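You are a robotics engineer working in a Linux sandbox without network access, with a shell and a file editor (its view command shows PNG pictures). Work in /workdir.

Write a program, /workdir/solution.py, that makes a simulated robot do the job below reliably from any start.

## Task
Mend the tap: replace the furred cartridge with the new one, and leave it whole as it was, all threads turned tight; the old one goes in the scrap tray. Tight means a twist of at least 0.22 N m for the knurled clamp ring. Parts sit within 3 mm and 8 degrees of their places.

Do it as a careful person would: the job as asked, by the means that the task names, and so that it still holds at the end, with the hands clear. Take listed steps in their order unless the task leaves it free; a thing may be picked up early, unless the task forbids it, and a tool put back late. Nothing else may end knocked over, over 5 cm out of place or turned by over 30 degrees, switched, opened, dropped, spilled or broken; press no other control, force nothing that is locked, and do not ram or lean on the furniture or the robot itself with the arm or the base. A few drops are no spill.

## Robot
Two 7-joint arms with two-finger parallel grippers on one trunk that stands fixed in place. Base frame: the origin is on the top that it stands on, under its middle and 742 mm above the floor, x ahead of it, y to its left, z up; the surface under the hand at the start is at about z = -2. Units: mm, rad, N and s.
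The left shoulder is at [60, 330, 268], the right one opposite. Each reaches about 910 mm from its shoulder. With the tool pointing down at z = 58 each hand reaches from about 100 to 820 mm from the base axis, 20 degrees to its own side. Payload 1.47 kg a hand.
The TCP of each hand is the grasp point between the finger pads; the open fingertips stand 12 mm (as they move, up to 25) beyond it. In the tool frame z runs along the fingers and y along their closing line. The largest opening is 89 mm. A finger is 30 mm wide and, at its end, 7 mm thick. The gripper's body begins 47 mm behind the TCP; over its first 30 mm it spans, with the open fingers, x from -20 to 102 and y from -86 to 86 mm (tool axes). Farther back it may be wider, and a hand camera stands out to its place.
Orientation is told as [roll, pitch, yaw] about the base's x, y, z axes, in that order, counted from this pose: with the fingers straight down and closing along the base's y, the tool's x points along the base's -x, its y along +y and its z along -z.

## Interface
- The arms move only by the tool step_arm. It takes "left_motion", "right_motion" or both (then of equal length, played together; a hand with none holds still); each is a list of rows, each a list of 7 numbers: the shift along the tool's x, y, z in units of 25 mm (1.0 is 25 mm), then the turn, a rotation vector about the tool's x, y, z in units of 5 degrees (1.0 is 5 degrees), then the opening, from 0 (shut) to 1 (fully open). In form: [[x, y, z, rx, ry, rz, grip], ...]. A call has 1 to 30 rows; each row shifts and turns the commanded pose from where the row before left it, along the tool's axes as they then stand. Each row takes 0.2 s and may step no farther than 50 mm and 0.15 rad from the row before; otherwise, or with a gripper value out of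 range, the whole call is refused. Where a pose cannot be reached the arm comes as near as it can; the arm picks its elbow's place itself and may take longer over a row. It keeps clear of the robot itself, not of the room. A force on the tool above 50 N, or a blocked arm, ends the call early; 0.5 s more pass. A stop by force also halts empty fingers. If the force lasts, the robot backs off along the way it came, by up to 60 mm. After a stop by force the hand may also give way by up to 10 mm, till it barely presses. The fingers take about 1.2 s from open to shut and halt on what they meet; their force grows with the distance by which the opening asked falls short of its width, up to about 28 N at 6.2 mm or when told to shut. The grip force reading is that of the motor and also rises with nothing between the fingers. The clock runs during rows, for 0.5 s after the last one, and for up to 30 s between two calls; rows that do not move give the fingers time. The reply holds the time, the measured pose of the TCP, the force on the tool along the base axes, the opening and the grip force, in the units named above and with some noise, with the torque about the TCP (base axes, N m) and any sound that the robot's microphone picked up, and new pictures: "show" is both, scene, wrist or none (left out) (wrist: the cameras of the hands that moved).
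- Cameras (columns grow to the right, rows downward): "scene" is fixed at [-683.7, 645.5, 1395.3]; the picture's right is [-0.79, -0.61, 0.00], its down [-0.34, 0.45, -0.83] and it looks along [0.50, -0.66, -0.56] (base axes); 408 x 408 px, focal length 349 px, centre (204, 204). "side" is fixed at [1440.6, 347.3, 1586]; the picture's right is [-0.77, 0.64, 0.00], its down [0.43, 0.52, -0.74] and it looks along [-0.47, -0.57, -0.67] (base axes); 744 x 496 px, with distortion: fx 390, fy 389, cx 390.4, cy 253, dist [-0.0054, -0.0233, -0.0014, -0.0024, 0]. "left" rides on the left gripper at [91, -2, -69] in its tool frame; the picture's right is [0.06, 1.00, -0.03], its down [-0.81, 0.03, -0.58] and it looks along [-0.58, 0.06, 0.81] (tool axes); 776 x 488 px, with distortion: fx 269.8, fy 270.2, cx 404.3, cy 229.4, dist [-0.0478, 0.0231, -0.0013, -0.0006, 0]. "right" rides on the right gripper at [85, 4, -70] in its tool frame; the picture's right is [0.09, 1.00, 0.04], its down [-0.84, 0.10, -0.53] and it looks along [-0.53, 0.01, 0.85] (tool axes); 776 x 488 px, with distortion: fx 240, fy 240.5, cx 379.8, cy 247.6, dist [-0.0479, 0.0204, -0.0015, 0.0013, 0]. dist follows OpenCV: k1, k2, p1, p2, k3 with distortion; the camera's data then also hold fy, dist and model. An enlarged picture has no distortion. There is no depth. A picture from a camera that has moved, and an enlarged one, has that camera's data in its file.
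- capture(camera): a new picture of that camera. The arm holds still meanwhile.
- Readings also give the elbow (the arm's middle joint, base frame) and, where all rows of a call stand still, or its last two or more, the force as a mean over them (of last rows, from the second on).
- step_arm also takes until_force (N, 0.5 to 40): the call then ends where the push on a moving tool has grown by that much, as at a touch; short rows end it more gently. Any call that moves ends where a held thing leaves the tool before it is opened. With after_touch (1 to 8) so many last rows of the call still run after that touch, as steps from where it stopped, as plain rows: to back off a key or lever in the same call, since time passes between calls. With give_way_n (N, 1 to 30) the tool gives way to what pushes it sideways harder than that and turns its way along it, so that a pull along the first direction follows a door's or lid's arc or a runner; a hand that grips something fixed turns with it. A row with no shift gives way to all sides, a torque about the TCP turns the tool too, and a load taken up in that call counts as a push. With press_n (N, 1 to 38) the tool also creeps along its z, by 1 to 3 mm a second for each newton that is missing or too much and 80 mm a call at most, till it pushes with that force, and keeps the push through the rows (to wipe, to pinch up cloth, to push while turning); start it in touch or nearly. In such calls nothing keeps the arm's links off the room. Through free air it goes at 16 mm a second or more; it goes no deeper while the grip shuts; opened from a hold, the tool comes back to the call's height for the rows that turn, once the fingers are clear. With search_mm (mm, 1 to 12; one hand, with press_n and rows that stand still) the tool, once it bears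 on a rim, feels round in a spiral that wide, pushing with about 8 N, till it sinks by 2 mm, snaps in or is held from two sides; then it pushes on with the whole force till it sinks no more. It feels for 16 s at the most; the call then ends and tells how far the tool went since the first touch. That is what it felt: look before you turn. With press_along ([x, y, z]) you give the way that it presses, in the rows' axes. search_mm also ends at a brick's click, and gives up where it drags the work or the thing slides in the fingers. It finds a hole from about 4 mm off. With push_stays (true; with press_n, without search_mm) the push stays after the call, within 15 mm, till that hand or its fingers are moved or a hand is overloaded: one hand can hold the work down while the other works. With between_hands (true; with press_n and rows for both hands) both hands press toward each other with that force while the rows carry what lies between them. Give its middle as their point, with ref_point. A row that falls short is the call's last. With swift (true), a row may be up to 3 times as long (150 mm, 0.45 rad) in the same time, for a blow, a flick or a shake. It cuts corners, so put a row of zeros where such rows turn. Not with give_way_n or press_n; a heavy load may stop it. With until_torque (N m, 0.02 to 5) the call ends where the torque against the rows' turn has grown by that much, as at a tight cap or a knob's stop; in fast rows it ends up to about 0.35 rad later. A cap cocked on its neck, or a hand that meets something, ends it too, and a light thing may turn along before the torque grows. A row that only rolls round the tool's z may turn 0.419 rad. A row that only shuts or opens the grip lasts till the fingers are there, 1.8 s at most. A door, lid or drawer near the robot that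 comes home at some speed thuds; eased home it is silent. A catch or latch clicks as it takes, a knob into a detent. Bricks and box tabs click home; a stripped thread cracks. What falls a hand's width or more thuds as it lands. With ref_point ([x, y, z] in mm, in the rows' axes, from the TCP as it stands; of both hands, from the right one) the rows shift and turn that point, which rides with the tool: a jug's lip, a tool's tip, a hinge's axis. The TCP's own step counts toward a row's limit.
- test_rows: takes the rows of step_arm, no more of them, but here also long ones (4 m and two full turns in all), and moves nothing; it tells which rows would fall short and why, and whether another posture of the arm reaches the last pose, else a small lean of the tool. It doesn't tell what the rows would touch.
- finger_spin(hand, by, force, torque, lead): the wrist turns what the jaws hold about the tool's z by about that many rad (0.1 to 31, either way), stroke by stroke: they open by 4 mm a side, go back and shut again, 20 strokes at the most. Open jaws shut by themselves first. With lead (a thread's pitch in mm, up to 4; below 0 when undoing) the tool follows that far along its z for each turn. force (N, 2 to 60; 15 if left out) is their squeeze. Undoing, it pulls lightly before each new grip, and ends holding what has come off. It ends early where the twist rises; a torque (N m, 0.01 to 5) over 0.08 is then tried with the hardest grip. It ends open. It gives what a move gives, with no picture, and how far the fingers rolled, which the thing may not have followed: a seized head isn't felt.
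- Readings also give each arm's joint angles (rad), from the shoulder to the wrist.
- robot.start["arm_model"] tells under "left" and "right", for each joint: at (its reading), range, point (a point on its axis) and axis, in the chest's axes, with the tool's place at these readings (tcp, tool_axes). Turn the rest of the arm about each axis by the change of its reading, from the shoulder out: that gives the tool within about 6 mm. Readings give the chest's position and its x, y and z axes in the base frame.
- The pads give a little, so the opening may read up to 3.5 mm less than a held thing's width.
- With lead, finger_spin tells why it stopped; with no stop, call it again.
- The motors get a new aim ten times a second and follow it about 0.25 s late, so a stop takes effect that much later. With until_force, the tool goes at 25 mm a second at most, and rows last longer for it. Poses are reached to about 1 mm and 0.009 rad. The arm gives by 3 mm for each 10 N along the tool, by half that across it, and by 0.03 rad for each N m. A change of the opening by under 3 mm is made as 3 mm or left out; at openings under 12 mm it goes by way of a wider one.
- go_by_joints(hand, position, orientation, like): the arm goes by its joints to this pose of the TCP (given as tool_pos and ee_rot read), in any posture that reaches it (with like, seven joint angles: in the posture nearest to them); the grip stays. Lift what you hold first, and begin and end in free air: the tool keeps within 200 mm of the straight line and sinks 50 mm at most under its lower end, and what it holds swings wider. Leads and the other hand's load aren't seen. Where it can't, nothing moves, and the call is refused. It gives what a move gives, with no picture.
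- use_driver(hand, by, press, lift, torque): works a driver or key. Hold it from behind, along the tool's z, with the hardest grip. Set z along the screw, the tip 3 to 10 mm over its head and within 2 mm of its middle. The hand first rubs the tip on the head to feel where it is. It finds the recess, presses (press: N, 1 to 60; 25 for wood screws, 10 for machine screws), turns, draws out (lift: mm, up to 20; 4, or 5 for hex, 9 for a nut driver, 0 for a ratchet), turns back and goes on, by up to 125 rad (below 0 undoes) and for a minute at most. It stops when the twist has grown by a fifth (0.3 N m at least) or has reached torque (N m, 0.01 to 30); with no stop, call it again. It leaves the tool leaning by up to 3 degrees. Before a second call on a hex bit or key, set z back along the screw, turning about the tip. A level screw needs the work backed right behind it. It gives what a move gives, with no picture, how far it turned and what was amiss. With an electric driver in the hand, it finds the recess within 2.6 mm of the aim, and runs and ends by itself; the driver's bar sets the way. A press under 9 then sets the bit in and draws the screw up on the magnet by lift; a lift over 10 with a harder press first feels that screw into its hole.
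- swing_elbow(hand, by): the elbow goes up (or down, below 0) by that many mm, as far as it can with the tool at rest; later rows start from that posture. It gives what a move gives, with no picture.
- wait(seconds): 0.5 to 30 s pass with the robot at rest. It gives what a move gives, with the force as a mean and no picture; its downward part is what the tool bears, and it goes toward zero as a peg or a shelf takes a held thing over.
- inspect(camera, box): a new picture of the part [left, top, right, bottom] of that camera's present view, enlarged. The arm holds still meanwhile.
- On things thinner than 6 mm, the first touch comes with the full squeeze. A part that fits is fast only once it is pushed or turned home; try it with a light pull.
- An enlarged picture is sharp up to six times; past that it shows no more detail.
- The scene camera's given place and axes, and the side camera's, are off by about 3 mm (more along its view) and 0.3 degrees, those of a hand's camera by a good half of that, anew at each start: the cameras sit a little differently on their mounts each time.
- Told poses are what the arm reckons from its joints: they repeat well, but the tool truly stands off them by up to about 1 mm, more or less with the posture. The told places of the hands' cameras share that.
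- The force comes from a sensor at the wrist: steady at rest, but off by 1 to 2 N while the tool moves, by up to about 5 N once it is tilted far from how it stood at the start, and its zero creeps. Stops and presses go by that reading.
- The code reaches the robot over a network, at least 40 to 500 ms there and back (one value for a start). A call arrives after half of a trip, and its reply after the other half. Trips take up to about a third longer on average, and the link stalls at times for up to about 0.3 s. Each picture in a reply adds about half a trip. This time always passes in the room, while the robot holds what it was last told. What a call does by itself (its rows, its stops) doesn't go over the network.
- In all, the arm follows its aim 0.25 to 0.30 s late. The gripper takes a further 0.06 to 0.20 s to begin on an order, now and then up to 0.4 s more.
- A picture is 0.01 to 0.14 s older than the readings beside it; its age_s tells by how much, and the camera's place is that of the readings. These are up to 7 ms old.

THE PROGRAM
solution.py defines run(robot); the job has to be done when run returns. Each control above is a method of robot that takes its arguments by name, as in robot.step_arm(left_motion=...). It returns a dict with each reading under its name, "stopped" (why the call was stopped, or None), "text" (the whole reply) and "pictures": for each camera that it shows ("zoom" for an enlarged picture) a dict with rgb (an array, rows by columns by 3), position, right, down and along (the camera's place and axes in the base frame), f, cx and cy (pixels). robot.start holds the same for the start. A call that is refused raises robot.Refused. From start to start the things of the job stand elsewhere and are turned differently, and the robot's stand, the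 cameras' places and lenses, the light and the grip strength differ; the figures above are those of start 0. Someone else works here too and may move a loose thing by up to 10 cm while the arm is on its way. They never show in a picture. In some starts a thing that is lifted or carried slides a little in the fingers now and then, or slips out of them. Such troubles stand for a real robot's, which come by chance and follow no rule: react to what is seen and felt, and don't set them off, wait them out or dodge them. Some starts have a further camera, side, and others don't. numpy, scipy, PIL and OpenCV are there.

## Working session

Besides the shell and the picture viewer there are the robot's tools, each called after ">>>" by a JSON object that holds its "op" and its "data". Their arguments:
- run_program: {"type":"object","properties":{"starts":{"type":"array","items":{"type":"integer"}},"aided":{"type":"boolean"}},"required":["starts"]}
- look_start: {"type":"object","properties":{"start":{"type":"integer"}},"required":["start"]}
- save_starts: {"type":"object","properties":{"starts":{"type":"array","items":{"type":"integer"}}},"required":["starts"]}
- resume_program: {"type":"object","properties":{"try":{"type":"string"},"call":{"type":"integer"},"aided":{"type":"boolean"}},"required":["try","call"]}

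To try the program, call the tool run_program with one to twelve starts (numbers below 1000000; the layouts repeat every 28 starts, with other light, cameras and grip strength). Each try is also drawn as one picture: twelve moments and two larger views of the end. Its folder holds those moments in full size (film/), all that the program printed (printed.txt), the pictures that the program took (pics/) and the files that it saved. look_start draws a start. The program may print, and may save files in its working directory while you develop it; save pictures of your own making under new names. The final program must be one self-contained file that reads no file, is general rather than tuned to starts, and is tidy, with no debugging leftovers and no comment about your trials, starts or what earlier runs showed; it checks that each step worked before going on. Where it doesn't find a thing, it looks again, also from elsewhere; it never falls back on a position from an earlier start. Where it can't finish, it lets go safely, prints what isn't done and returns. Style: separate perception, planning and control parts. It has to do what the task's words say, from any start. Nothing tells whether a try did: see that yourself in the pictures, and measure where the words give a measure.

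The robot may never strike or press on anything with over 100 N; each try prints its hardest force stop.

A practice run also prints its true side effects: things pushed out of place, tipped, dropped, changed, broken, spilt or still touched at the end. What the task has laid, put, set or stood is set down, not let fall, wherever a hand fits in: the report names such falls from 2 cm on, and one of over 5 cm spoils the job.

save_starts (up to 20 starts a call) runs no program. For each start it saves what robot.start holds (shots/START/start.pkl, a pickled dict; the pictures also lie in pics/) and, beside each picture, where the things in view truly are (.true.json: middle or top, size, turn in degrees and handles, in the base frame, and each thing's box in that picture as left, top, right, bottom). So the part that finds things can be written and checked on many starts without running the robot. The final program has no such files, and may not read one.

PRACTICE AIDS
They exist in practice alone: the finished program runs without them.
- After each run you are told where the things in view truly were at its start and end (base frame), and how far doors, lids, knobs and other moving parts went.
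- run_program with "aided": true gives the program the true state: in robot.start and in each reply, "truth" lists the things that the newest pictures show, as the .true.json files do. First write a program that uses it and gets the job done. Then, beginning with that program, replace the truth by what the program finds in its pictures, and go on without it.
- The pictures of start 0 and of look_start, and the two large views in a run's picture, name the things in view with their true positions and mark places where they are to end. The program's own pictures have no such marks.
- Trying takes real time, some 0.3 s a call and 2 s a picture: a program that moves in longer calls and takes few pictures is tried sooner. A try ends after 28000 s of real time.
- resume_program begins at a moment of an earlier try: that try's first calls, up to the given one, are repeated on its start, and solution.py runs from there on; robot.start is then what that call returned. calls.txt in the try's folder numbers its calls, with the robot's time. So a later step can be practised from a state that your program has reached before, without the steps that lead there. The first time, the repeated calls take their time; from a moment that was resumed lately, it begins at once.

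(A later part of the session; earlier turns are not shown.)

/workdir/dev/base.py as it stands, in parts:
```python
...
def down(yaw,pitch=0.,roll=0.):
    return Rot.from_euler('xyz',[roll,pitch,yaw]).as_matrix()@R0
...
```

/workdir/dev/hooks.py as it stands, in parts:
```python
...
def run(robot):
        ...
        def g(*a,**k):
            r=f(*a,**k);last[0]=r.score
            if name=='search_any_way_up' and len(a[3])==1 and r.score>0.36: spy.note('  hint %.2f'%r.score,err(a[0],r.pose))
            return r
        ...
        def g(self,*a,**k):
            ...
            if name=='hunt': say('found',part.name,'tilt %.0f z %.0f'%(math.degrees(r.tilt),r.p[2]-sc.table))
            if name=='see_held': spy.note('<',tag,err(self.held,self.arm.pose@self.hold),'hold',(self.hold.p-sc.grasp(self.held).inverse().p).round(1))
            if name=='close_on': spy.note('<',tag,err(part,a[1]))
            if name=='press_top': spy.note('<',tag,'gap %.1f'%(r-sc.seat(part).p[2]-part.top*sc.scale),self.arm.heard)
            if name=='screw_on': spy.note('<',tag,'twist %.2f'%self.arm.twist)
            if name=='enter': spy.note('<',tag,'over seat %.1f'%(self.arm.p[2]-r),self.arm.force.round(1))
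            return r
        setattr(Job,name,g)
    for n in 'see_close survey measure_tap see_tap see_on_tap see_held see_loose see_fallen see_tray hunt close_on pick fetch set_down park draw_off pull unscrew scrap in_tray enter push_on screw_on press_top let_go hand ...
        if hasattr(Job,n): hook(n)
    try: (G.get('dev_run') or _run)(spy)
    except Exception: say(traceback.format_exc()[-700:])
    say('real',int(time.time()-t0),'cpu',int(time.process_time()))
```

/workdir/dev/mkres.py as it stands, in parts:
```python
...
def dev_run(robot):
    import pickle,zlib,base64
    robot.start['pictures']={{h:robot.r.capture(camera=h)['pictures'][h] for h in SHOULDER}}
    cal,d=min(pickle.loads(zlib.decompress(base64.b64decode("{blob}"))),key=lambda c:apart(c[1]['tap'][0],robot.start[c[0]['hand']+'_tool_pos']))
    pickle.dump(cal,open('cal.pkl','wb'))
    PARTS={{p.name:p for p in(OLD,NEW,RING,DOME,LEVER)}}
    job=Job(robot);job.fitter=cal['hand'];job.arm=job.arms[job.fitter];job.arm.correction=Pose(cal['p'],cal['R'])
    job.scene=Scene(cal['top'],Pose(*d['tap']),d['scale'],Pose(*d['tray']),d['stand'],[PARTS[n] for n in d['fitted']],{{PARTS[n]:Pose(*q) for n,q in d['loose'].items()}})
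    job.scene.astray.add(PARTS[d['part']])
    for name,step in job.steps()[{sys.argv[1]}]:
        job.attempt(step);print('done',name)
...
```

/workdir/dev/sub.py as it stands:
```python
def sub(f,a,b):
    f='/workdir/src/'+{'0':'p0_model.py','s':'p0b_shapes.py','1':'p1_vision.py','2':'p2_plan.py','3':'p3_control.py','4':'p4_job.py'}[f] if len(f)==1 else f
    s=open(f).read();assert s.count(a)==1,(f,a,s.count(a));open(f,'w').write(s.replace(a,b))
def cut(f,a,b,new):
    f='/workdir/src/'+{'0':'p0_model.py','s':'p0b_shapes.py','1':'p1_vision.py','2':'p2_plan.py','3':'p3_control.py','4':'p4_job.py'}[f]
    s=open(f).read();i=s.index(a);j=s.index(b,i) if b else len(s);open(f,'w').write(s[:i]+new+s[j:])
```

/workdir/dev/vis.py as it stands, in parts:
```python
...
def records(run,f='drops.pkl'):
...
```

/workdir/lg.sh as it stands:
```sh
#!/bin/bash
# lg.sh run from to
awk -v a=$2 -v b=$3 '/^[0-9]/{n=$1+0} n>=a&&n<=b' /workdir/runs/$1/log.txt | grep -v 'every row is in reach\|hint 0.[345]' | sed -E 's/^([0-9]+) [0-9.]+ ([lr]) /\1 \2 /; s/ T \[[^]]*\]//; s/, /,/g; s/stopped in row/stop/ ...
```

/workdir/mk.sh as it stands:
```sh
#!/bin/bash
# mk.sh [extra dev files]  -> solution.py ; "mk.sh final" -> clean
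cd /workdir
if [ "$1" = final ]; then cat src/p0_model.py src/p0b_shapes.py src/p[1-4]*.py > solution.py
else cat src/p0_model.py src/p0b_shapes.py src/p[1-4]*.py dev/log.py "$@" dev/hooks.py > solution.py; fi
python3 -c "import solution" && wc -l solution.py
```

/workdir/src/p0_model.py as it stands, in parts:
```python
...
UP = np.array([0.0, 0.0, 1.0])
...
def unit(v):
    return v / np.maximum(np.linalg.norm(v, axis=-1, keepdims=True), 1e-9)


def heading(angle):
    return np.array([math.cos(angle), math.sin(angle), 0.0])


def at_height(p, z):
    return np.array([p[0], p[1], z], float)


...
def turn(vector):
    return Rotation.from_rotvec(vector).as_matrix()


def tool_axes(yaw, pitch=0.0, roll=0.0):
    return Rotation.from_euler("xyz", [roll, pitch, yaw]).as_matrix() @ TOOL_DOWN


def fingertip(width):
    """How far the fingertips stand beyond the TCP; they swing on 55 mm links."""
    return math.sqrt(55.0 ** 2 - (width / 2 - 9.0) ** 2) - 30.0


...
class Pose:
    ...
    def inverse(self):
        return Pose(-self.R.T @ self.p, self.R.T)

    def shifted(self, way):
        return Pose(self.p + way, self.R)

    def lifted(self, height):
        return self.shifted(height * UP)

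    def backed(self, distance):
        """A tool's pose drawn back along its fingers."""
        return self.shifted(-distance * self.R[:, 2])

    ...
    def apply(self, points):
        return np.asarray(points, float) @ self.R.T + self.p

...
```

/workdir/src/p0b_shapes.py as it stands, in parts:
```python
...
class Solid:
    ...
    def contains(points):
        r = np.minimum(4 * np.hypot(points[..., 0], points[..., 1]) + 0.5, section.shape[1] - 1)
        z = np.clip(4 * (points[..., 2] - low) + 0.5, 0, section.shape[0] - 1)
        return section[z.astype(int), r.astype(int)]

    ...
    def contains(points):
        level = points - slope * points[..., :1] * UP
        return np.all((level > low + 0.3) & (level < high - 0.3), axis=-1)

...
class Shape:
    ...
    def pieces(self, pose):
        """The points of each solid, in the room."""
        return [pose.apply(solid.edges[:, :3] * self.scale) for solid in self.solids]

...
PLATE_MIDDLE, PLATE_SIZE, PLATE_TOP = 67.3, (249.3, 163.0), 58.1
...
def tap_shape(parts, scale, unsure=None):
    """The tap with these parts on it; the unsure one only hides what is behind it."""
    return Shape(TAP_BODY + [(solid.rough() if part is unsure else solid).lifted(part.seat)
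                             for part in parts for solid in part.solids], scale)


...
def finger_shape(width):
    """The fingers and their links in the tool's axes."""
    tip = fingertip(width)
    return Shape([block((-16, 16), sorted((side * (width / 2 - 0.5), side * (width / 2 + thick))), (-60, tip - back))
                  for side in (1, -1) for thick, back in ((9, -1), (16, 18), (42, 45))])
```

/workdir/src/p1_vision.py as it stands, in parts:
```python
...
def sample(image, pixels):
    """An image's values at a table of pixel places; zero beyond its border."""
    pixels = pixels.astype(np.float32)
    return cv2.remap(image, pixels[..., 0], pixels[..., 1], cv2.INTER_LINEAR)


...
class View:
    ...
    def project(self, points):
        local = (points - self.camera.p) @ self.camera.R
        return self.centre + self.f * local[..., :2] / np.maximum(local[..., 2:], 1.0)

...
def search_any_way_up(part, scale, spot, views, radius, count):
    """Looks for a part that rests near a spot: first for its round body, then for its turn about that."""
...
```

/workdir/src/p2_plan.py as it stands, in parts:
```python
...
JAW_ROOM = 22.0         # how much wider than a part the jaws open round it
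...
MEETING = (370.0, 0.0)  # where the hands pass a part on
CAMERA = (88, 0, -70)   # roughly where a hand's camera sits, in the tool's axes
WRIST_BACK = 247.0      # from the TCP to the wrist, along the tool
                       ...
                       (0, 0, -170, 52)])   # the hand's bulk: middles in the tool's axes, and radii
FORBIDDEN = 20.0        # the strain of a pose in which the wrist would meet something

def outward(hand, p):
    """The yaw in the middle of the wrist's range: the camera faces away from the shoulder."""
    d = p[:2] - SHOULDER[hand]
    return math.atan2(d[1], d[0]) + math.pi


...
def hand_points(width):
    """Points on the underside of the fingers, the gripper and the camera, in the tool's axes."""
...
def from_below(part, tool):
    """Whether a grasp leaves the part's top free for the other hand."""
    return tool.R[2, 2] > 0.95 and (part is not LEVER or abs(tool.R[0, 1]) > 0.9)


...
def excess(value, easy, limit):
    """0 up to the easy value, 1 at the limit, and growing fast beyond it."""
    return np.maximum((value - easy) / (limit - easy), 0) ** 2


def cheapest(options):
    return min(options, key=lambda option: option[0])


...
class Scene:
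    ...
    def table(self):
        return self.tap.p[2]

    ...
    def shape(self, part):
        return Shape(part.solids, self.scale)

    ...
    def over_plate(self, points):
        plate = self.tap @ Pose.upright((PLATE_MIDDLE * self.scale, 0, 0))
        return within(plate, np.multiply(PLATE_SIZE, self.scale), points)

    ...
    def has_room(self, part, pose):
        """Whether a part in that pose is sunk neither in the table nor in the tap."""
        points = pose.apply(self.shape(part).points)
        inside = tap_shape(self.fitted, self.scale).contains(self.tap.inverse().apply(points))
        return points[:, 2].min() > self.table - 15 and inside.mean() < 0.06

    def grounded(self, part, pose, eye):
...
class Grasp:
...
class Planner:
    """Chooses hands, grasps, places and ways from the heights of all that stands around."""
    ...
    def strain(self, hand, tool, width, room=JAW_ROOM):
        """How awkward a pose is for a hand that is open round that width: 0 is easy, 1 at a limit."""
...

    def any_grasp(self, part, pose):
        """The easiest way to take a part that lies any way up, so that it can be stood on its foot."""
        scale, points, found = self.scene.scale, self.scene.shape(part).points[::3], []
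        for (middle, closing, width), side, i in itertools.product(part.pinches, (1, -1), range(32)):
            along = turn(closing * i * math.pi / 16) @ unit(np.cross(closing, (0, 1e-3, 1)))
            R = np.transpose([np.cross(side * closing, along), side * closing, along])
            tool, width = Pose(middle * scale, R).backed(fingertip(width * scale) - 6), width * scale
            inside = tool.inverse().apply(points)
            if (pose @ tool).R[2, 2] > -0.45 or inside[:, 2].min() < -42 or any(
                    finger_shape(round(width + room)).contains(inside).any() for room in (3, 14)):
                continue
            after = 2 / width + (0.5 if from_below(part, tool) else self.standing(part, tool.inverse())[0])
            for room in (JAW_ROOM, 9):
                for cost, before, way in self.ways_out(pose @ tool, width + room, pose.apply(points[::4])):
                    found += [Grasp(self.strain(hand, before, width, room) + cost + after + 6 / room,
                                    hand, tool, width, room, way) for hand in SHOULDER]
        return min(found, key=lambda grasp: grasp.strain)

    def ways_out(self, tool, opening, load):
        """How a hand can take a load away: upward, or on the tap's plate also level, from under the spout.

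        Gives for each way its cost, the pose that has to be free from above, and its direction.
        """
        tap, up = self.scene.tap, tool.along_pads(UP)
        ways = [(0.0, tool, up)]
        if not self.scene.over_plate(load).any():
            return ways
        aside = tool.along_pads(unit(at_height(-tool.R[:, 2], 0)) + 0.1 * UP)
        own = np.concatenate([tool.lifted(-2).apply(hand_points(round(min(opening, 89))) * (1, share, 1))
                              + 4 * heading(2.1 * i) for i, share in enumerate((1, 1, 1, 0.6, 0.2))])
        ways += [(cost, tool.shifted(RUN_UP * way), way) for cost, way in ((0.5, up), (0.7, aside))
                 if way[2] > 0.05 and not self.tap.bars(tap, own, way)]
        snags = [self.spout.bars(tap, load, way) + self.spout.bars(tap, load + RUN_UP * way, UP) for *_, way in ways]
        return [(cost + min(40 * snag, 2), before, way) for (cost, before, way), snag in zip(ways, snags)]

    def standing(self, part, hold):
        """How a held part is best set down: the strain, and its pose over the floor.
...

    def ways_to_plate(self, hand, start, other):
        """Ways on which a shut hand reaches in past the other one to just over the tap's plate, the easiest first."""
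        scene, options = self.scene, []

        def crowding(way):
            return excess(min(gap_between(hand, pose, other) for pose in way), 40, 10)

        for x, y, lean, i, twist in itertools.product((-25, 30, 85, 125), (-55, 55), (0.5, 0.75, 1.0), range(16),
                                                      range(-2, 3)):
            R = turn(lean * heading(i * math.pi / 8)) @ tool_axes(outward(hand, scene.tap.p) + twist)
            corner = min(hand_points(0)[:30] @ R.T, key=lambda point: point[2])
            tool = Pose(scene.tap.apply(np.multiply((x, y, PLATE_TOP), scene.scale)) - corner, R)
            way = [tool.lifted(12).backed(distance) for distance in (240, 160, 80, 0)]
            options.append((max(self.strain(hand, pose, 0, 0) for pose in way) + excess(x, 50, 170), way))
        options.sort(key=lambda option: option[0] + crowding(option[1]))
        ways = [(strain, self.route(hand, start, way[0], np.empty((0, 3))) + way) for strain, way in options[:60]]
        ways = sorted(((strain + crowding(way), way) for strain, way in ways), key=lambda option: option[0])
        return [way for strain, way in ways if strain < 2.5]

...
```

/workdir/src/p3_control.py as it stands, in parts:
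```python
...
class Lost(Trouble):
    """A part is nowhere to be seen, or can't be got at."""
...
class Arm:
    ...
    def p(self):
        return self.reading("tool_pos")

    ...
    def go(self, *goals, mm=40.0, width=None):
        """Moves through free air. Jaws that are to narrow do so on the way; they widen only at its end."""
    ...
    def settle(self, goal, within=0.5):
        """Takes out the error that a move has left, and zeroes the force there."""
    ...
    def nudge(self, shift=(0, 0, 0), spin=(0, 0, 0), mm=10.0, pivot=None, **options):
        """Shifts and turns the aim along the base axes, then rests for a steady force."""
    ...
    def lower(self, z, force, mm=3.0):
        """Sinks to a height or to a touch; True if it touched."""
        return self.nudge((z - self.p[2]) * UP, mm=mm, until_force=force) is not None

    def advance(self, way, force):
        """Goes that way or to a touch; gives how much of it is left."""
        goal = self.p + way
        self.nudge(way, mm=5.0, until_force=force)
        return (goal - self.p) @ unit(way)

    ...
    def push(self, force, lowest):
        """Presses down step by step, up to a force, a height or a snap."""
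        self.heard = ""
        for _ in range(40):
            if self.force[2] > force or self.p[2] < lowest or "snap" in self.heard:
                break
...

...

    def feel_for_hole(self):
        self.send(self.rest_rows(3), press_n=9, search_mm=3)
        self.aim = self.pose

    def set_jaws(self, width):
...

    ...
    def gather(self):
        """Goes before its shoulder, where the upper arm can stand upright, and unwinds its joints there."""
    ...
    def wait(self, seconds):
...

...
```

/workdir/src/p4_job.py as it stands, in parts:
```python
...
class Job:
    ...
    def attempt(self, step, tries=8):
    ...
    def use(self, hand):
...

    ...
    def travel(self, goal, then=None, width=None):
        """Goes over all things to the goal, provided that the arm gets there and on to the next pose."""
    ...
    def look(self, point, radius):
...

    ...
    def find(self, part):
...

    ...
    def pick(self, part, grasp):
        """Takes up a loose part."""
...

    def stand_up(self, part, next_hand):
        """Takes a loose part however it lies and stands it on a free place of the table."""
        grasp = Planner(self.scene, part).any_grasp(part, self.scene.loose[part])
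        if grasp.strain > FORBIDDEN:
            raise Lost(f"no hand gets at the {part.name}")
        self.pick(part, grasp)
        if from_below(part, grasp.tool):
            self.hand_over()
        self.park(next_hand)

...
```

```bash
cd /workdir && cp -r src src_v6 && python3 - <<'E'
import sys;sys.path.insert(0,'dev')
from sub import *
sub('2','''        points = pose.apply(self.shape(part).points)
        inside = tap_shape(self.fitted, self.scale).contains(self.tap.inverse().apply(points))
        return points[:, 2].min() > self.table - 15 and inside.mean() < 0.06
''','''        points = pose.lifted(6).apply(self.shape(part).points)
        inside = tap_shape(self.fitted, self.scale).contains(self.tap.inverse().apply(points))
        return points[:, 2].min() > self.table - 9 and inside.mean() < 0.06
''')
sub('2','''    def ways_to_plate(self, hand, start, other):''','''    def touches(self, hand, point):
        """Leaning poses in which a shut hand touches a point by the tap with a corner of its fingertips."""
        for lean, i, twist in itertools.product((0.5, 0.75, 1.0), range(16), range(-2, 3)):
            R = turn(lean * heading(i * math.pi / 8)) @ tool_axes(outward(hand, self.scene.tap.p) + twist)
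            yield Pose(point - min(hand_points(0)[:30] @ R.T, key=lambda corner: corner[2]), R)

    def slide(self, part, pose):
        """The hand, its pose and its way that slide a part on the tap's plate away from column and spout."""
        tap, body = self.scene.tap, self.scene.shape(part).pieces(pose)[0]
        top = at_height(body.mean(axis=0), body[:, 2].max())
        x, y, _ = tap.inverse().apply(top)
        way = tap.R @ (np.clip(OPEN_SPOT[0] - x, -35, 35), math.copysign(OPEN_SPOT[1], y) - y, 0)
        return cheapest((max(self.strain(hand, end, 0, 0) for end in (tool, tool.shifted(way))), hand, tool, way)
                        for hand in SHOULDER for tool in self.touches(hand, top + 6 * unit(way)))[1:]

    def ways_to_plate(self, hand, start, other):''')
cut('2','        for x, y, lean, i, twist in','        options.sort','''        for x, y in itertools.product((-25, 30, 85, 125), (-55, 55)):
            for tool in self.touches(hand, scene.tap.apply(np.multiply((x, y, PLATE_TOP), scene.scale))):
                way = [tool.lifted(12).backed(distance) for distance in (240, 160, 80, 0)]
                options.append((max(self.strain(hand, pose, 0, 0) for pose in way) + excess(x, 50, 170), way))
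''')
sub('2','''CAMERA = (88''','''OPEN_SPOT = (85, 64)    # where on the tap's plate a hand gets at a part best
CAMERA = (88''')
cut('4','    def stand_up(self','        self.pick(part, grasp)\n        if from_below','''    def slide_out(self, part):
        """Slides a part on the tap's plate into the open, under a light press of the fingertips."""
        scene = self.scene
        hand, tool, way = Planner(scene, part).slide(part, scene.loose[part])
        arm = self.use(hand)
        self.travel(tool.lifted(25), tool.shifted(way), 0.0)
        scene.refused.append((hand, tool))
        arm.settle(tool.lifted(25))
        arm.lower(tool.p[2] - 25, 2.0, mm=2.0)
        arm.push(3, tool.p[2] - 25)
        scene.loose[part] = scene.loose[part].shifted(way - arm.advance(way, 6) * unit(way))
        arm.nudge(30 * UP)

    def stand_up(self, part, next_hand):
        """Takes a loose part however it lies and stands it on a free place of the table."""
        scene = self.scene
        for slides_left in (2, 1, 0):
            grasp = Planner(scene, part).any_grasp(part, scene.loose[part])
            if grasp.strain < CRAMPED or not (slides_left and scene.over_plate(scene.loose[part].p)):
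                break
            self.slide_out(part)
            self.find(part)
        if grasp.strain > FORBIDDEN:
            raise Lost(f"no hand gets at the {part.name}")
''')
sub('2','''FORBIDDEN = 20.0 ''','''CRAMPED = 3.5           # the strain of a grasp in which the fingers would meet something
FORBIDDEN = 20.0 ''')
s=open('dev/hooks.py').read()
s=s.replace("'see_close survey","'slide_out see_close survey")
open('dev/hooks.py','w').write(s)
s=open('dev/mkres.py').read()
s=s[:s.index("    for name,step")]+'''    part,sc=PARTS[d['part']],job.scene
    def back():
        for _ in range(4):
            pose=job.find(part)
            if not sc.over_plate(pose.apply(part.top/2*UP)): return
            print('  at',(sc.tap.inverse().apply(pose.apply(part.top/2*UP))/sc.scale).round())
            job.stand_up(part,job.fitter)
    job.attempt(back,3)
\'\'\')
'''
open('dev/mkres2.py','w').write(s)
E
python3 dev/mkres2.py 0 046_start380 046_start381 046_start386 046_start388 046_start382 && ./mk.sh /tmp/res.py
```

```text
2120 solution.py
```

>>> {"op": "resume_program", "data": {"try": "046_start386", "call": 81, "aided": true}}

```text
start 386: the program ran to its end; ended at 604 s after 170 calls; force stops 0; side effects: tp tap is still touched; picture: runs/047_start386/film.png
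truly, at the start (base frame, mm): mixer tap middle [197.0, -104.0, 75.0], turned -62.0 degrees; new cartridge middle [152.0, 235.0, 38.0], turned 164.0 degrees; tap dome middle [166.0, -46.0, 158.0], turned -62.0 degrees; tap lever middle [184.0, -80.0, 192.0], turned -62.0 degrees; scrap tray top [216.0, 461.0, -3.0], turned -59.0 degrees; tap leaflet middle [597.0, -68.0, 126.0], turned -92.0 degrees; cartridge stand middle [152.0, 233.0, 3.0], turned -95.0 degrees
truly, at the end (base frame, mm): mixer tap middle [195.0, -107.0, 75.0], turned -62.0 degrees; new cartridge middle [152.0, 235.0, 38.0], turned 164.0 degrees; tap dome middle [165.0, -48.0, 158.0], turned -63.0 degrees; tap lever middle [253.0, -159.0, 69.0], turned -63.0 degrees; furred cartridge middle [163.0, -49.0, 157.0], turned -62.0 degrees; scrap tray top [216.0, 461.0, -3.0], turned -59.0 degrees; tap leaflet middle [597.0, -68.0, 126.0], turned -92.0 degrees; cartridge stand middle [152.0, 233.0, 3.0], turned -95.0 degrees
[32] found lever tilt 21 z 61
[32]   at [ 11. -50.  71.]
[84] found lever tilt 1 z 53
[87] the hand met something on its way down
[93]   at [  9. -56.  62.]
[103] the hand met something on its way down
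[110]   at [  3. -59.  62.]
[168]  attempt
    return step()
  File "solution.py", line 2065, in back
    job.stand_up(part,job.fitter)
    ~~~~~~~~~~~~^^^^^^^^^^^^^^^^^
  File "solution.py", line 1737, in stand_up
    self.pick(part, grasp)
    ~~~~~~~~~^^^^^^^^^^^^^
  File "solution.py", line 2098, in g
    try: r=f(self,*a,**k)
           ~^^^^^^^^^^^^^
  File "solution.py", line 1687, in pick
    self.travel(tool.shifted(RUN_UP * grasp.way_out), tool, grasp.width + grasp.room)
    ~~~~~~~~~~~^^^^^^^^^^^^^^^^^^^^^^^^^^^^^^^^^^^^^^^^^^^^^^^^^^^^^^^^^^^^^^^^^^^^^^
  File "solution.py", line 1474, in travel
    raise Trouble("the hand met something on its way down")
<run_path>.Trouble: the hand met something on its way down

[168] real 475 cpu 110
```

>>> {"op": "resume_program", "data": {"try": "046_start380", "call": 76, "aided": true}}

```text
start 380: the program ran to its end; ended at 567 s after 152 calls; force stops 0; side effects: none; picture: runs/048_start380/film.png
truly, at the start (base frame, mm): mixer tap middle [297.0, -174.0, 78.0], turned -85.0 degrees; new cartridge middle [244.0, 312.0, 40.0], turned -27.0 degrees; tap dome middle [291.0, -107.0, 162.0], turned -85.0 degrees; tap lever middle [295.0, -146.0, 196.0], turned -85.0 degrees; scrap tray top [240.0, 465.0, -1.0], turned -102.0 degrees
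truly, at the end (base frame, mm): mixer tap middle [297.0, -174.0, 78.0], turned -85.0 degrees; new cartridge middle [244.0, 312.0, 40.0], turned -27.0 degrees; knurled clamp ring middle [291.0, -107.0, 159.0], turned 45.0 degrees; tap dome middle [291.0, -107.0, 162.0], turned -85.0 degrees; tap lever middle [261.0, -146.0, 71.0], turned -58.0 degrees; furred cartridge middle [290.0, -107.0, 161.0], turned -84.0 degrees; scrap tray top [240.0, 465.0, -1.0], turned -102.0 degrees
[9] found lever tilt 18 z 67
[9]   at [  4. -53.  77.]
[59] found lever tilt 1 z 61
[83] the jaws did not reach the lever
[89]   at [  1. -49.  72.]
[138] the jaws did not reach the lever
[144]   at [  1. -50.  73.]
[150] back,3)
    ~~~~~~~~~~~^^^^^^^^
  File "solution.py", line 1411, in attempt
    return step()
  File "solution.py", line 2065, in back
    job.stand_up(part,job.fitter)
    ~~~~~~~~~~~~^^^^^^^^^^^^^^^^^
  File "solution.py", line 1733, in stand_up
    self.slide_out(part)
    ~~~~~~~~~~~~~~^^^^^^
  File "solution.py", line 2098, in g
    try: r=f(self,*a,**k)
           ~^^^^^^^^^^^^^
  File "solution.py", line 1718, in slide_out
    self.travel(tool.lifted(25), tool.shifted(way), 0.0)
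    ~~~~~~~~~~~^^^^^^^^^^^^^^^^^^^^^^^^^^^^^^^^^^^^^^^^^
  File "solution.py", line 1471, in travel
    raise Unreachable("the arm does not reach a pose")
<run_path>.Unreachable: the arm does not reach a pose

[150] real 420 cpu 101
```

```bash
cd /workdir && ./lg.sh 048_start380 9 84 190 | grep -v "hint\|PIC"
```

```text
# < see_fallen lever 0.84 err [0.3,-0.0,-0.0] yaw -1.5 t 18.3/18
# PRINT found lever tilt 18 z 67
# PRINT   at [  4. -53.  77.]
# > slide_out lever
10 l 1 [336.1,-180.4,331.1] [0.0,0.0,111.7] F [0.1,0.1,0.1] w 88.4 0.1 el 516 j0.7,0.4,0.6  
11 l 15 [510.3,329.7,430.9] [-0.2,-0.1,180.0] F [0.4,0.0,-0.1] w 88.4 0.0 el 562 j-0.0,-0.0,0.0  
12 l swing_elbow [510.1,329.2,430.9] [-0.3,0.0,179.9] F [0.1,0.0,0.1] w 88.4 0.0 el 563 j0.0,-0.0,0.0 {'by': 400} left hand out of reach,approached as far as the arm can: row 1
13 l go_by_joints [510.1,329.4,429.6] [-0.3,-0.1,179.9] F [0.0,0.0,0.1] w 88.4 0.1 el 563 j0.0,-0.0,0.0 {'position': [510.0,330.0,430.0],'orientation': [0,0,3.141592653589793],'like': [0,-0.
14 l 10 [328.7,661.2,428.9] [0.2,-0.1,-129.0] F [-0.4,0.3,0.0] w 88.4 0.1 el 565 j-0.4,-0.1,-0.4  
16 r 30 [352.3,-223.4,430.2] [-0.1,0.2,-124.3] F [-0.3,-0.1,-0.1] w 0.0 22.4 el 547 j-0.1,-0.5,0.3  
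17 r 23 [226.8,-128.1,220.4] [38.1,-22.4,-86.6] F [0.5,-0.3,0.2] w 0.0 23.1 el 392 j0.4,-1.2,1.0  
18 r 18 [227.1,-127.8,141.8] [38.0,-22.2,-86.4] F [0.2,-0.1,0.2] w 0.0 22.6 el 414 j0.4,-1.1,1.3 {'until_force': 5.0} 
19 r 3 [227.6,-126.4,141.8] [37.5,-22.4,-86.3] F [0.3,-0.2,0.1] w 0.0 23.0 el 416 j0.4,-1.1,1.3  
20 r 3 [229.0,-127.0,141.8] [37.5,-22.5,-86.3] F [0.2,-0.1,-0.1] w 0.0 22.5 el 418 j0.4,-1.1,1.3  
21 r 3 [228.4,-126.1,141.5] [38.0,-22.3,-86.4] F [0.7,0.1,0.1] w 0.0 22.4 el 416 j0.4,-1.1,1.3  
22 r 3 [228.0,-127.2,141.6] [38.0,-22.2,-86.4] F [0.4,-0.2,0.0] w 0.0 22.6 el 416 j0.4,-1.1,1.3  
23 r 27 [228.4,-126.3,104.8] [37.6,-22.2,-86.3] F [0.2,0.2,0.8] w 0.0 22.2 el 554 j0.9,-0.4,0.6 {'until_force': 2.0} stop 20 (right hand): ; the commanded pose now lies on the row's line,as 
24 r 3 [228.3,-125.5,104.7] [37.7,-22.1,-86.3] F [0.3,0.0,3.0] w 0.0 23.0 el 554 j0.9,-0.4,0.6  
25 r 3 [228.3,-125.5,104.7] [37.7,-22.1,-86.3] F [0.4,0.1,3.0] w 0.0 22.7 el 554 j0.9,-0.4,0.6  
26 r 3 [228.4,-125.3,104.7] [37.8,-22.1,-86.3] F [-0.4,-0.6,6.2] w 0.0 23.2 el 554 j0.9,-0.4,0.6  
27 r 10 [228.3,-126.7,104.6] [37.8,-21.8,-86.3] F [-0.5,-0.6,4.0] w 0.0 22.3 el 553 j0.9,-0.4,0.6 {'until_force': 6} stop 3 (right hand): ; the commanded pose now lies on the row's line,as f
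28 r 5 [228.6,-127.4,132.0] [37.8,-21.9,-86.3] F [0.4,-0.4,0.0] w 0.0 22.5 el 543 j0.9,-0.5,0.5  
30 r 16 [243.5,-124.8,303.7] [-0.1,-0.3,-85.9] F [-0.1,0.3,0.0] w 0.0 22.4 el 523 j1.0,-0.7,-0.1  
31 r 3 [243.5,-124.8,303.6] [-0.1,-0.3,-85.8] F [-0.1,0.3,0.1] w 88.7 0.0 el 523 j1.0,-0.7,-0.1  
# < see_loose lever 0.50 None true [258.0,-148.0,71.0] tilt 0
# > hunt lever
34 r 12 [236.7,-112.8,303.7] [0.0,-0.1,-129.2] F [0.2,-0.4,0.0] w 88.7 0.0 el 527 j0.8,-0.7,0.0  
37 r 15 [559.9,-203.4,303.4] [0.0,-0.1,-165.7] F [0.1,0.0,-0.2] w 88.7 0.0 el 552 j0.5,0.1,-0.3  
40 r 7 [574.0,-84.1,303.9] [0.0,-0.1,-165.6] F [0.4,0.1,-0.1] w 88.7 0.0 el 528 j0.6,0.3,-0.2  
# < see_fallen lever 0.18 None true [258.0,-148.0,71.0] tilt 0
43 r 13 [290.7,-106.7,389.4] [0.1,0.1,-136.4] F [0.4,0.1,-0.3] w 88.7 0.1 el 550 j0.8,-0.5,-0.0  
46 r 8 [376.9,-23.2,389.8] [0.1,0.1,-136.4] F [-0.2,0.2,-0.2] w 88.7 0.0 el 565 j0.8,-0.1,-0.0  
# < see_fallen lever 0.29 None true [258.0,-148.0,71.0] tilt 0
49 r 12 [231.6,-208.6,302.8] [0.1,0.0,-144.1] F [-0.1,0.0,0.0] w 88.7 0.1 el 478 j0.8,-1.0,-0.1  
52 r 8 [328.3,-137.1,303.1] [0.1,0.0,-144.1] F [0.3,0.0,0.0] w 88.7 0.2 el 549 j0.8,-0.5,-0.1  
# < see_fallen lever 0.00 None true [258.0,-148.0,71.0] tilt 0
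55 r 10 [239.7,-114.2,303.9] [0.2,0.2,-106.7] F [0.3,0.0,-0.2] w 88.7 0.0 el 527 j1.0,-0.7,-0.1  
58 r 9 [120.4,-106.8,304.0] [-0.2,-0.1,-106.7] F [0.1,0.2,-0.1] w 88.7 0.2 el 494 j1.1,-0.9,0.1  
# < see_fallen lever 0.77 err [1.2,-0.3,0.9] yaw -0.3 t 0.5/0
# PRINT found lever tilt 1 z 61
# > slide_out lever
61 r 19 [237.3,-125.4,229.3] [4.7,28.4,168.0] F [0.4,-0.1,0.0] w 0.0 23.1 el 472 j0.5,-0.9,0.6  
62 r 22 [237.6,-124.7,133.2] [4.6,28.3,168.0] F [0.2,-0.1,0.1] w 0.0 22.8 el 503 j0.5,-0.8,0.8 {'until_force': 5.0} 
63 r 3 [237.0,-126.5,133.1] [5.4,28.2,168.4] F [0.5,-0.1,0.1] w 0.0 22.5 el 503 j0.5,-0.8,0.8  
64 r 28 [237.2,-125.8,107.2] [5.4,28.2,168.4] F [0.0,0.7,1.1] w 0.0 22.5 el 515 j0.5,-0.7,0.9 {'until_force': 2.0} stop 15 (right hand): ; the commanded pose now lies on the row's line,as fa
65 r 3 [237.1,-125.6,107.1] [5.4,28.2,168.4] F [0.0,-0.2,3.6] w 0.0 22.2 el 515 j0.5,-0.7,0.9  
66 r 10 [234.9,-137.0,107.6] [5.1,28.3,168.2] F [0.4,-0.1,0.3] w 0.0 22.2 el 515 j0.6,-0.7,0.7 {'until_force': 6} stop 5 (right hand): ; the commanded pose now lies on the row's line,as far 
67 r 5 [234.4,-136.7,136.7] [5.1,28.4,168.2] F [0.2,-0.2,0.2] w 0.0 22.4 el 502 j0.6,-0.8,0.7  
69 r 25 [242.2,-133.6,303.1] [-0.2,-0.1,-86.9] F [0.0,0.2,0.2] w 0.0 22.4 el 517 j1.1,-0.8,-0.2  
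70 r 3 [242.2,-133.7,302.9] [-0.2,-0.1,-87.0] F [0.1,-0.1,0.3] w 88.4 0.0 el 517 j1.1,-0.8,-0.2  
# < see_loose lever 0.78 err [1.9,-0.3,1.0] yaw -0.0 t 0.5/0
# > pick lever right 4.42 w43 pitch 22 room 22.0 way [0. 0. 1.]
73 r 19 [233.7,-111.9,219.0] [-0.1,-23.0,-16.0] F [0.0,-0.3,0.3] w 64.4 0.0 el 516 j1.4,-0.8,-0.2  
74 r 20 [234.3,-112.1,129.8] [0.0,-22.9,-16.0] F [0.4,0.0,0.6] w 64.4 0.0 el 539 j1.4,-0.6,-0.2 {'until_force': 5.0} 
75 r wait [234.3,-112.0,129.9] [0.0,-22.9,-16.0] F [0.4,-0.1,0.5] w 64.4 0.1 el 539 j1.4,-0.6,-0.2 {'seconds': 0.5} 
77 r wait [234.3,-112.0,129.9] [0.0,-22.9,-16.0] F [0.5,-0.1,0.4] w 64.4 0.1 el 539 j1.4,-0.6,-0.2 {'seconds': 0.5} 
# < see_close lever 0.75 err [2.8,-0.9,-1.6] yaw -0.1 t 0.0/0
# > close_on lever right 4.42 w43 pitch 22 room 22.0 way [0. 0. 1.]
79 r 3 [235.3,-111.4,130.1] [0.1,-22.2,-16.0] F [0.1,0.2,0.3] w 64.4 0.1 el 539 j1.4,-0.6,-0.3  
80 r 3 [235.6,-112.3,130.1] [-0.3,-22.6,-16.3] F [0.1,-0.1,0.6] w 64.4 0.0 el 540 j1.4,-0.6,-0.3  
81 r 14 [236.1,-110.1,80.4] [-0.1,-22.5,-16.4] F [0.0,0.5,4.7] w 55.3 2.0 el 558 j1.3,-0.4,-0.3 {'until_force': 7} stop 13 (right hand): ; the commanded pose now lies on the row's line,as fa
82 r 3 [235.6,-111.7,78.6] [-0.1,-22.6,-16.3] F [0.0,-0.2,1.1] w 64.4 0.0 el 558 j1.3,-0.4,-0.3  
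83 r 6 [235.1,-111.9,129.8] [-0.1,-22.5,-16.3] F [0.4,-0.1,-0.3] w 64.4 0.1 el 539 j1.4,-0.6,-0.2  
# ! close_on lever 0.75
# ! pick lever 0.75
# PRINT Trying again: the jaws did not reach the lever
# > let_go 
84 r 3 [235.2,-111.9,129.7] [-0.1,-22.5,-16.3] F [0.2,-0.1,-0.3] w 86.4 0.0 el 541 j1.4,-0.6,-0.2  
```

```bash
cd /workdir && python3 - <<'E'
import sys;sys.path.insert(0,'dev')
from sub import *
sub('4','''        arm.push(3, tool.p[2] - 25)
        scene.loose[part] = scene.loose[part].shifted(way - arm.advance(way, 6) * unit(way))
''','''        arm.rub(way, 4)
        scene.loose[part] = scene.loose[part].shifted(way)
''')
sub('3','''    def feel_for_hole(self):''','''    def rub(self, way, force):
        """Goes that way while it presses down."""
        self.nudge(way, mm=3.0, press_n=force, press_along=(-self.aim.R[2]).tolist())
        self.aim = self.pose

    def feel_for_hole(self):''')
E
sed -i 's/job.attempt(back,3)/with contextlib.suppress(Trouble): job.attempt(back,1)/' dev/mkres2.py
python3 dev/mkres2.py 0 046_start386 && ./mk.sh /tmp/res.py
```

```text
2125 solution.py
```

>>> {"op": "resume_program", "data": {"try": "046_start386", "call": 81, "aided": true}}

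```text
start 386: the program ran to its end; ended at 407 s after 86 calls; force stops 0; side effects: none; picture: runs/049_start386/film.png
truly, at the start (base frame, mm): mixer tap middle [197.0, -104.0, 75.0], turned -62.0 degrees; new cartridge middle [152.0, 235.0, 38.0], turned 164.0 degrees; tap dome middle [166.0, -46.0, 158.0], turned -62.0 degrees; tap lever middle [184.0, -80.0, 192.0], turned -62.0 degrees; scrap tray top [216.0, 461.0, -3.0], turned -59.0 degrees; tap leaflet middle [597.0, -68.0, 126.0], turned -92.0 degrees; cartridge stand middle [152.0, 233.0, 3.0], turned -95.0 degrees
truly, at the end (base frame, mm): mixer tap middle [197.0, -104.0, 75.0], turned -62.0 degrees; new cartridge middle [152.0, 235.0, 38.0], turned 164.0 degrees; tap dome middle [165.0, -46.0, 158.0], turned -62.0 degrees; tap lever middle [277.0, -149.0, 63.0], turned -43.0 degrees; furred cartridge middle [164.0, -46.0, 157.0], turned -62.0 degrees; scrap tray top [216.0, 461.0, -3.0], turned -59.0 degrees; tap leaflet middle [597.0, -68.0, 126.0], turned -92.0 degrees; cartridge stand middle [152.0, 233.0, 3.0], turned -95.0 degrees
[9] found lever tilt 21 z 67
[9]   at [107.  29.  79.]
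[46] found lever tilt 1 z 55
[67] found lever tilt 21 z 63
[84] real 273 cpu 103
```

```bash
cd /workdir && ./lg.sh 049_start386 1 100 170 | grep -v "hint\|PIC" | grep -A28 "slide_out" | head -80
```

```text
# > slide_out lever
10 l 1 [331.2,-43.0,328.8] [-0.2,-0.1,134.9] F [0.1,-0.1,0.2] w 88.8 0.0 el 562 j0.2,-0.1,0.7  
11 l 12 [510.3,330.4,430.7] [0.2,0.2,179.7] F [0.4,-0.2,0.1] w 88.8 0.1 el 563 j-0.2,-0.0,0.2  
12 l swing_elbow [510.2,329.8,430.2] [0.1,0.2,-179.8] F [0.1,-0.2,0.1] w 88.8 0.1 el 563 j-0.2,-0.0,0.2 {'by': 400} left hand out of reach,approached as far as the arm ca
13 l go_by_joints [510.2,329.8,430.2] [0.1,0.2,-179.8] F [0.1,-0.1,0.2] w 88.8 0.0 el 563 j-0.2,-0.0,0.2 {'position': [510.0,330.0,430.0],'orientation': [0,0,3.1415926535
14 l 10 [332.1,660.1,431.3] [-0.2,-0.2,-129.8] F [0.0,-0.2,0.1] w 88.8 0.0 el 565 j-0.6,-0.1,-0.3  
16 r 30 [255.4,-111.6,159.2] [28.3,5.0,-166.2] F [-0.1,0.3,-0.2] w 0.0 21.3 el 533 j0.0,-0.5,1.1  
17 r 6 [254.7,-112.3,140.1] [28.3,5.0,-166.2] F [-0.3,0.4,-0.1] w 0.0 20.1 el 537 j-0.0,-0.5,1.1 {'until_force': 5.0} 
18 r 3 [256.3,-110.7,140.0] [28.2,4.3,-166.2] F [-0.2,0.5,-0.4] w 0.0 21.3 el 538 j-0.0,-0.5,1.1  
19 r 28 [258.0,-111.1,101.1] [28.3,4.2,-166.2] F [-0.6,0.1,0.9] w 0.0 21.2 el 546 j-0.2,-0.4,1.3 {'until_force': 2.0} stop 22 (right hand): ; the commanded pose now lies 
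20 r 16 [278.2,-74.9,90.3] [28.4,4.3,-166.2] F [-0.4,0.4,-0.1] w 0.0 20.6 el 548 j-0.6,-0.3,1.7 {'press_n': 4,'press_along': [-0.07293518110673813,-0.47288862961106426,0.
21 r 5 [277.2,-74.5,120.4] [28.2,4.4,-166.2] F [-0.2,0.6,-0.2] w 0.0 21.0 el 552 j-0.4,-0.3,1.4  
23 r 16 [267.0,-96.8,302.4] [0.1,-0.2,-131.6] F [-0.2,0.3,-0.2] w 0.0 20.6 el 533 j0.3,-0.6,0.4  
24 r 3 [267.0,-96.8,302.3] [0.1,-0.2,-131.6] F [0.0,0.4,-0.3] w 88.8 0.0 el 533 j0.3,-0.6,0.4  
# < see_loose lever 0.43 None true [265.0,-148.0,69.0] tilt 0
# > hunt lever
27 r 5 [259.0,-85.6,303.5] [0.1,0.3,-129.0] F [0.1,0.0,-0.4] w 88.8 0.2 el 531 j0.3,-0.6,0.4  
30 r 8 [142.9,-112.6,302.8] [-0.1,0.1,-111.2] F [0.0,0.2,-0.1] w 88.8 0.1 el 472 j0.6,-1.0,0.4  
33 r 9 [263.4,-111.8,301.8] [-0.1,0.1,-111.3] F [0.0,0.1,-0.3] w 88.8 0.0 el 530 j0.4,-0.7,0.3  
# < see_fallen lever 0.00 None true [265.0,-148.0,69.0] tilt 0
36 r 10 [164.8,-45.4,386.9] [0.1,-0.1,-110.3] F [0.0,0.0,-0.3] w 88.8 0.0 el 527 j0.5,-0.7,0.5  
39 r 8 [205.8,67.7,386.9] [-0.2,0.2,-109.9] F [0.0,0.0,-0.2] w 88.8 0.1 el 562 j0.4,-0.2,0.7  
# < see_fallen lever 0.25 None true [265.0,-148.0,69.0] tilt 0
42 r 12 [242.9,-114.2,303.0] [0.3,-0.2,-130.6] F [-0.2,0.3,0.0] w 88.8 0.1 el 516 j0.3,-0.7,0.4  
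45 r 8 [321.2,-22.4,303.1] [0.2,0.0,-130.2] F [-0.1,0.4,-0.2] w 88.8 0.0 el 561 j0.2,-0.3,0.5  
# < see_fallen lever 0.57 err [-0.3,1.5,-5.2] yaw -0.5 t 1.4/0
# PRINT found lever tilt 1 z 55
# > slide_out lever
48 r 12 [255.3,-97.7,157.3] [-28.8,0.8,-110.5] F [-0.1,0.1,-0.7] w 0.0 22.4 el 565 j0.4,-0.3,0.2  
49 r 10 [254.2,-98.0,122.6] [-28.6,0.8,-110.5] F [0.0,0.0,-0.2] w 0.0 23.0 el 565 j0.4,-0.2,0.2 {'until_force': 5.0} 
50 r 3 [255.5,-98.1,121.6] [-28.4,1.3,-110.5] F [0.0,0.1,-0.4] w 0.0 22.4 el 565 j0.4,-0.2,0.2  
51 r 3 [255.8,-97.2,122.0] [-29.0,1.0,-110.5] F [0.0,0.0,-0.3] w 0.0 22.4 el 566 j0.4,-0.2,0.2  
52 r 27 [256.8,-96.8,100.4] [-29.0,0.9,-110.5] F [-0.2,-0.2,0.4] w 0.0 22.5 el 565 j0.4,-0.1,0.2 {'until_force': 2.0} stop 13 (right hand): ; the commanded pose now lies 
53 r 13 [277.2,-70.2,93.4] [-29.0,0.9,-110.5] F [0.0,0.1,-0.1] w 0.0 23.3 el 561 j0.4,0.0,0.2 {'press_n': 4,'press_along': [-0.015999317342071467,0.48462033472860677,0.87
54 r 5 [277.1,-70.1,123.6] [-28.9,1.1,-110.5] F [-0.1,0.0,-0.4] w 0.0 22.2 el 563 j0.4,-0.1,0.2  
56 r 11 [267.5,-96.2,302.5] [0.1,0.2,-131.5] F [0.1,0.4,-0.2] w 0.0 22.4 el 534 j0.3,-0.6,0.4  
57 r 3 [267.6,-96.1,302.4] [0.1,0.2,-131.4] F [0.0,0.4,0.0] w 88.8 0.0 el 534 j0.3,-0.6,0.4  
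# < see_loose lever 0.14 None true [277.0,-149.0,63.0] tilt 20
# > hunt lever
60 r 5 [261.2,-87.5,302.7] [0.1,-0.2,-130.3] F [-0.2,0.3,-0.2] w 88.8 0.0 el 535 j0.4,-0.6,0.4  
63 r 5 [248.3,-119.3,302.3] [0.1,-0.2,-131.3] F [0.0,0.6,-0.1] w 88.8 0.0 el 519 j0.4,-0.7,0.3  
66 r 8 [328.2,-30.1,303.1] [0.0,-0.1,-131.4] F [-0.4,0.4,-0.2] w 88.8 0.0 el 562 j0.3,-0.3,0.5  
# < see_fallen lever 0.70 err [-0.6,1.8,-4.5] yaw -1.0 t 20.5/20
# PRINT found lever tilt 21 z 63
# > pick lever left 5.38 w42 pitch 23 room 22.0 way [0.01 0.   1.  ]
68 r 1 [328.1,-29.9,329.9] [0.0,0.0,-131.4] F [-0.2,0.3,-0.5] w 88.8 0.0 el 562 j0.3,-0.3,0.5  
69 r 11 [509.1,-330.2,429.2] [-0.2,-0.1,179.9] F [-0.1,0.6,-0.1] w 88.8 0.1 el 563 j-0.1,-0.0,0.1  
70 r swing_elbow [509.1,-330.2,429.0] [-0.2,-0.2,179.9] F [-0.1,0.4,-0.3] w 88.8 0.0 el 563 j-0.1,-0.0,0.1 {'by': 400} right hand out of reach,approached as far as the ar
71 r go_by_joints [510.4,-330.1,429.9] [-0.2,-0.2,179.9] F [-0.3,0.3,-0.4] w 88.8 0.0 el 562 j-0.1,-0.0,0.1 {'position': [510.0,-330.0,430.0],'orientation': [0,0,3.141592
72 r 10 [331.2,-658.9,430.8] [0.0,0.2,129.6] F [-0.2,0.2,-0.3] w 88.8 0.2 el 565 j-0.5,-0.1,-0.4  
74 l 30 [249.1,-119.4,241.8] [0.2,1.8,113.6] F [0.0,0.4,0.2] w 64.0 0.2 el 558 j0.5,0.0,0.7  
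75 l 2 [249.6,-119.6,172.7] [0.6,2.1,113.7] F [-0.1,0.6,0.2] w 64.0 0.1 el 554 j0.5,0.1,0.7  
76 l 9 [249.0,-119.6,138.8] [0.6,2.2,113.6] F [0.1,0.6,0.3] w 64.0 0.1 el 549 j0.5,0.2,0.7 {'until_force': 5.0} 
77 r wait [331.1,-659.1,430.8] [-0.1,0.2,129.5] F [-0.3,0.3,-0.2] w 88.8 0.1 el 565 j-0.5,-0.1,-0.4 {'seconds': 0.5} 
79 r wait [331.1,-659.1,430.8] [-0.1,0.2,129.5] F [-0.4,0.4,-0.2] w 88.8 0.0 el 565 j-0.5,-0.1,-0.4 {'seconds': 0.5} 
# < see_close lever 0.83 err [-0.1,2.2,-1.5] yaw -0.8 t 20.6/20
```

```bash
cd /workdir && cp -r src src_v7_slide && cp src_v6/p3_control.py src_v6/p4_job.py src_v6/p2_plan.py src/ && python3 - <<'E'
import sys;sys.path.insert(0,'dev')
from sub import *
sub('2','''        points = pose.apply(self.shape(part).points)
        inside = tap_shape(self.fitted, self.scale).contains(self.tap.inverse().apply(points))
        return points[:, 2].min() > self.table - 15 and inside.mean() < 0.06
''','''        points = pose.lifted(6).apply(self.shape(part).points)
        inside = tap_shape(self.fitted, self.scale).contains(self.tap.inverse().apply(points))
        return points[:, 2].min() > self.table - 9 and inside.mean() < 0.06
''')
cut('2','    def any_grasp(self','    def ways_out','''    def pinches(self, part):
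        """All poses in a part's axes in which the jaws fit round it, each with its width and its cost.

        Some take it with just one side of the pads, for cramped places.
        """
        scale, points = self.scene.scale, self.scene.shape(part).points
        for (middle, closing, width), side, i in itertools.product(part.pinches, (1, -1), range(32)):
            along = turn(closing * i * math.pi / 16) @ unit(np.cross(closing, (0, 1e-3, 1)))
            R, width = np.transpose([np.cross(side * closing, along), side * closing, along]), width * scale
            for aside in (0, 16, -16):
                tool = Pose(middle * scale + aside * R[:, 0], R).backed(fingertip(width) - 6)
                inside = tool.inverse().apply(points)
                pressed, *met = (inside[finger_shape(round(width + room)).contains(inside)] for room in (-3, 3, 14))
                held = len(set(np.sign(pressed[:, 1]))) == 2 or not aside
                if held and inside[:, 2].min() > -42 and not any(map(len, met)):
                    yield tool, width, 2 / width + abs(aside) / 25

    def any_grasp(self, part, pose):
        """The easiest way to take a part that lies any way up, so that it can be stood on its foot."""
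        load, found = pose.apply(self.scene.shape(part).points[::12]), []
        for tool, width, cost in self.pinches(part):
            if (pose @ tool).R[2, 2] > -0.45:
                continue
            cost += 0.5 if from_below(part, tool) else self.standing(part, tool.inverse())[0]
            for room in (JAW_ROOM, 9):
                for toll, before, way in self.ways_out(pose @ tool, width + room, load):
                    found += [Grasp(self.strain(hand, before, width, room) + cost + toll + 6 / room,
                                    hand, tool, width, room, way) for hand in SHOULDER]
        return min(found, key=lambda grasp: grasp.strain)

''')
E
cat > dev/t35.py <<'E'
import sys,time
from vis import *
from multiprocessing import Pool
cv2.setNumThreads(1)
def one(a):
    run,pic=a
    for d,sc,part,view in records(run,'states.pkl'):
        if d['pic']!=pic or not len(d['spot']): continue
        f=f'/tmp/pose_{run}_{pic}.pkl'
        try: pose=Pose(*pickle.load(open(f,'rb')))
        except FileNotFoundError:
            pose=search_any_way_up(part,sc.scale,d['spot'][0],[view(pic),view(pic+1)],36,8).pose;pickle.dump((pose.p,pose.R),open(f,'wb'))
        t=time.time();P=Planner(sc,part);g=P.any_grasp(part,pose);T=sc.tap.inverse()@pose@g.tool
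        print(run,(sc.tap.inverse()@pose).p.round(),'%.2f %s w%.0f+%d'%(g.strain,g.hand,g.width,g.room),'z',T.R[:,2].round(2),'y',T.R[:,1].round(2),'off',g.tool.inverse().apply(8*UP).round(),'way',g.way_out.round(2),'stand %.1f'%P.standing(part,g.tool.inverse())[0],'t%.0f'%(time.time()-t),flush=True)
Pool(2).map(one,[('046_start380',15),('046_start381',15),('046_start382',15),('046_start386',19),('046_start388',15),('046_start385',15),('046_start387',15)],1)
E
cd dev; python3 t35.py
```

```text
046_start381 [ 53. -33.  62.] 7.40 right w18+22 z [-0.03 -0.   -1.  ] y [ 0.07 -1.   -0.  ] off [-83.   0.  39.] way [0. 0. 1.] stand 0.0 t10
046_start380 [ -0. -54.  66.] 1.87 right w43+22 z [-0.05  0.27 -0.96] y [-0.72  0.66  0.22] off [-14.  -0.  21.] way [-0.13 -0.18  0.98] stand 0.0 t11
046_start382 [ 88. -42.  68.] 1.76 left w43+22 z [-0.15  0.26 -0.95] y [-0.65  0.7   0.29] off [-15.   0.  22.] way [0.21 0.21 0.96] stand 0.0 t11
046_start386 [102.  28.  62.] 2.46 right w42+9 z [-0.39  0.06 -0.92] y [ 0.87  0.34 -0.35] off [-17.   0.  22.] way [ 0.27 -0.23  0.94] stand 0.0 t11
046_start388 [43. 34. 67.] 5.39 right w42+22 z [ 0.06  0.02 -1.  ] y [-0.39  0.92 -0.  ] off [ 2. -0. 21.] way [0. 0. 1.] stand 0.0 t11
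046_start385 [47. 44. 67.] 5.00 right w18+22 z [ 0.11 -0.11 -0.99] y [ 0.13 -0.98  0.13] off [-83.   0.   6.] way [0.12 0.03 0.99] stand 0.0 t11
046_start387 [38. 49. 62.] 1.79 right w44+22 z [ 0.08 -0.18 -0.98] y [0.93 0.36 0.01] off [-15.   0.  22.] way [-0.    0.01  1.  ] stand 0.0 t10
```

```bash
cd /workdir && cat > dev/x7.py <<'E'

def dev_run(robot):
    """Development only: looks at the right hand's fingers with the left hand's camera."""
    import pickle
    job=Job(robot);L,R=job.arms['left'],job.arms['right']
    for a in (L,R): a.gather()
    goal=Pose(np.array([420.,0,200]),turn((math.pi/2,0,0))@tool_axes(math.pi/2))
    R.go(goal.backed(100),goal)
    L.go(Pose(np.array([400.,-20,420]),tool_axes(math.pi)),Pose(np.array([400.,-20,360]),tool_axes(math.pi)))
    for w in (89,60,40,26,0):
        R.set_jaws(w);R.wait(1)
        v=L.look(R.pose.backed(30).p,110)
        y,z=np.meshgrid(np.arange(-100,100,.25),np.arange(-110,40,.25))
        P=R.pose.apply(np.stack([np.full(y.shape,12*np.sign(R.pose.R[2,0])),y,z],-1))
        im=sample(v.rgb,v.project(P))[:,:,::-1].copy()
        for x,a,b in hand_points(w): cv2.circle(im,(int((a+100)*4),int((b+110)*4)),3,(0,0,255),-1)
        cv2.imwrite(f'f{w}.png',im)
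E
./mk.sh dev/x7.py
```

```text
2098 solution.py
```

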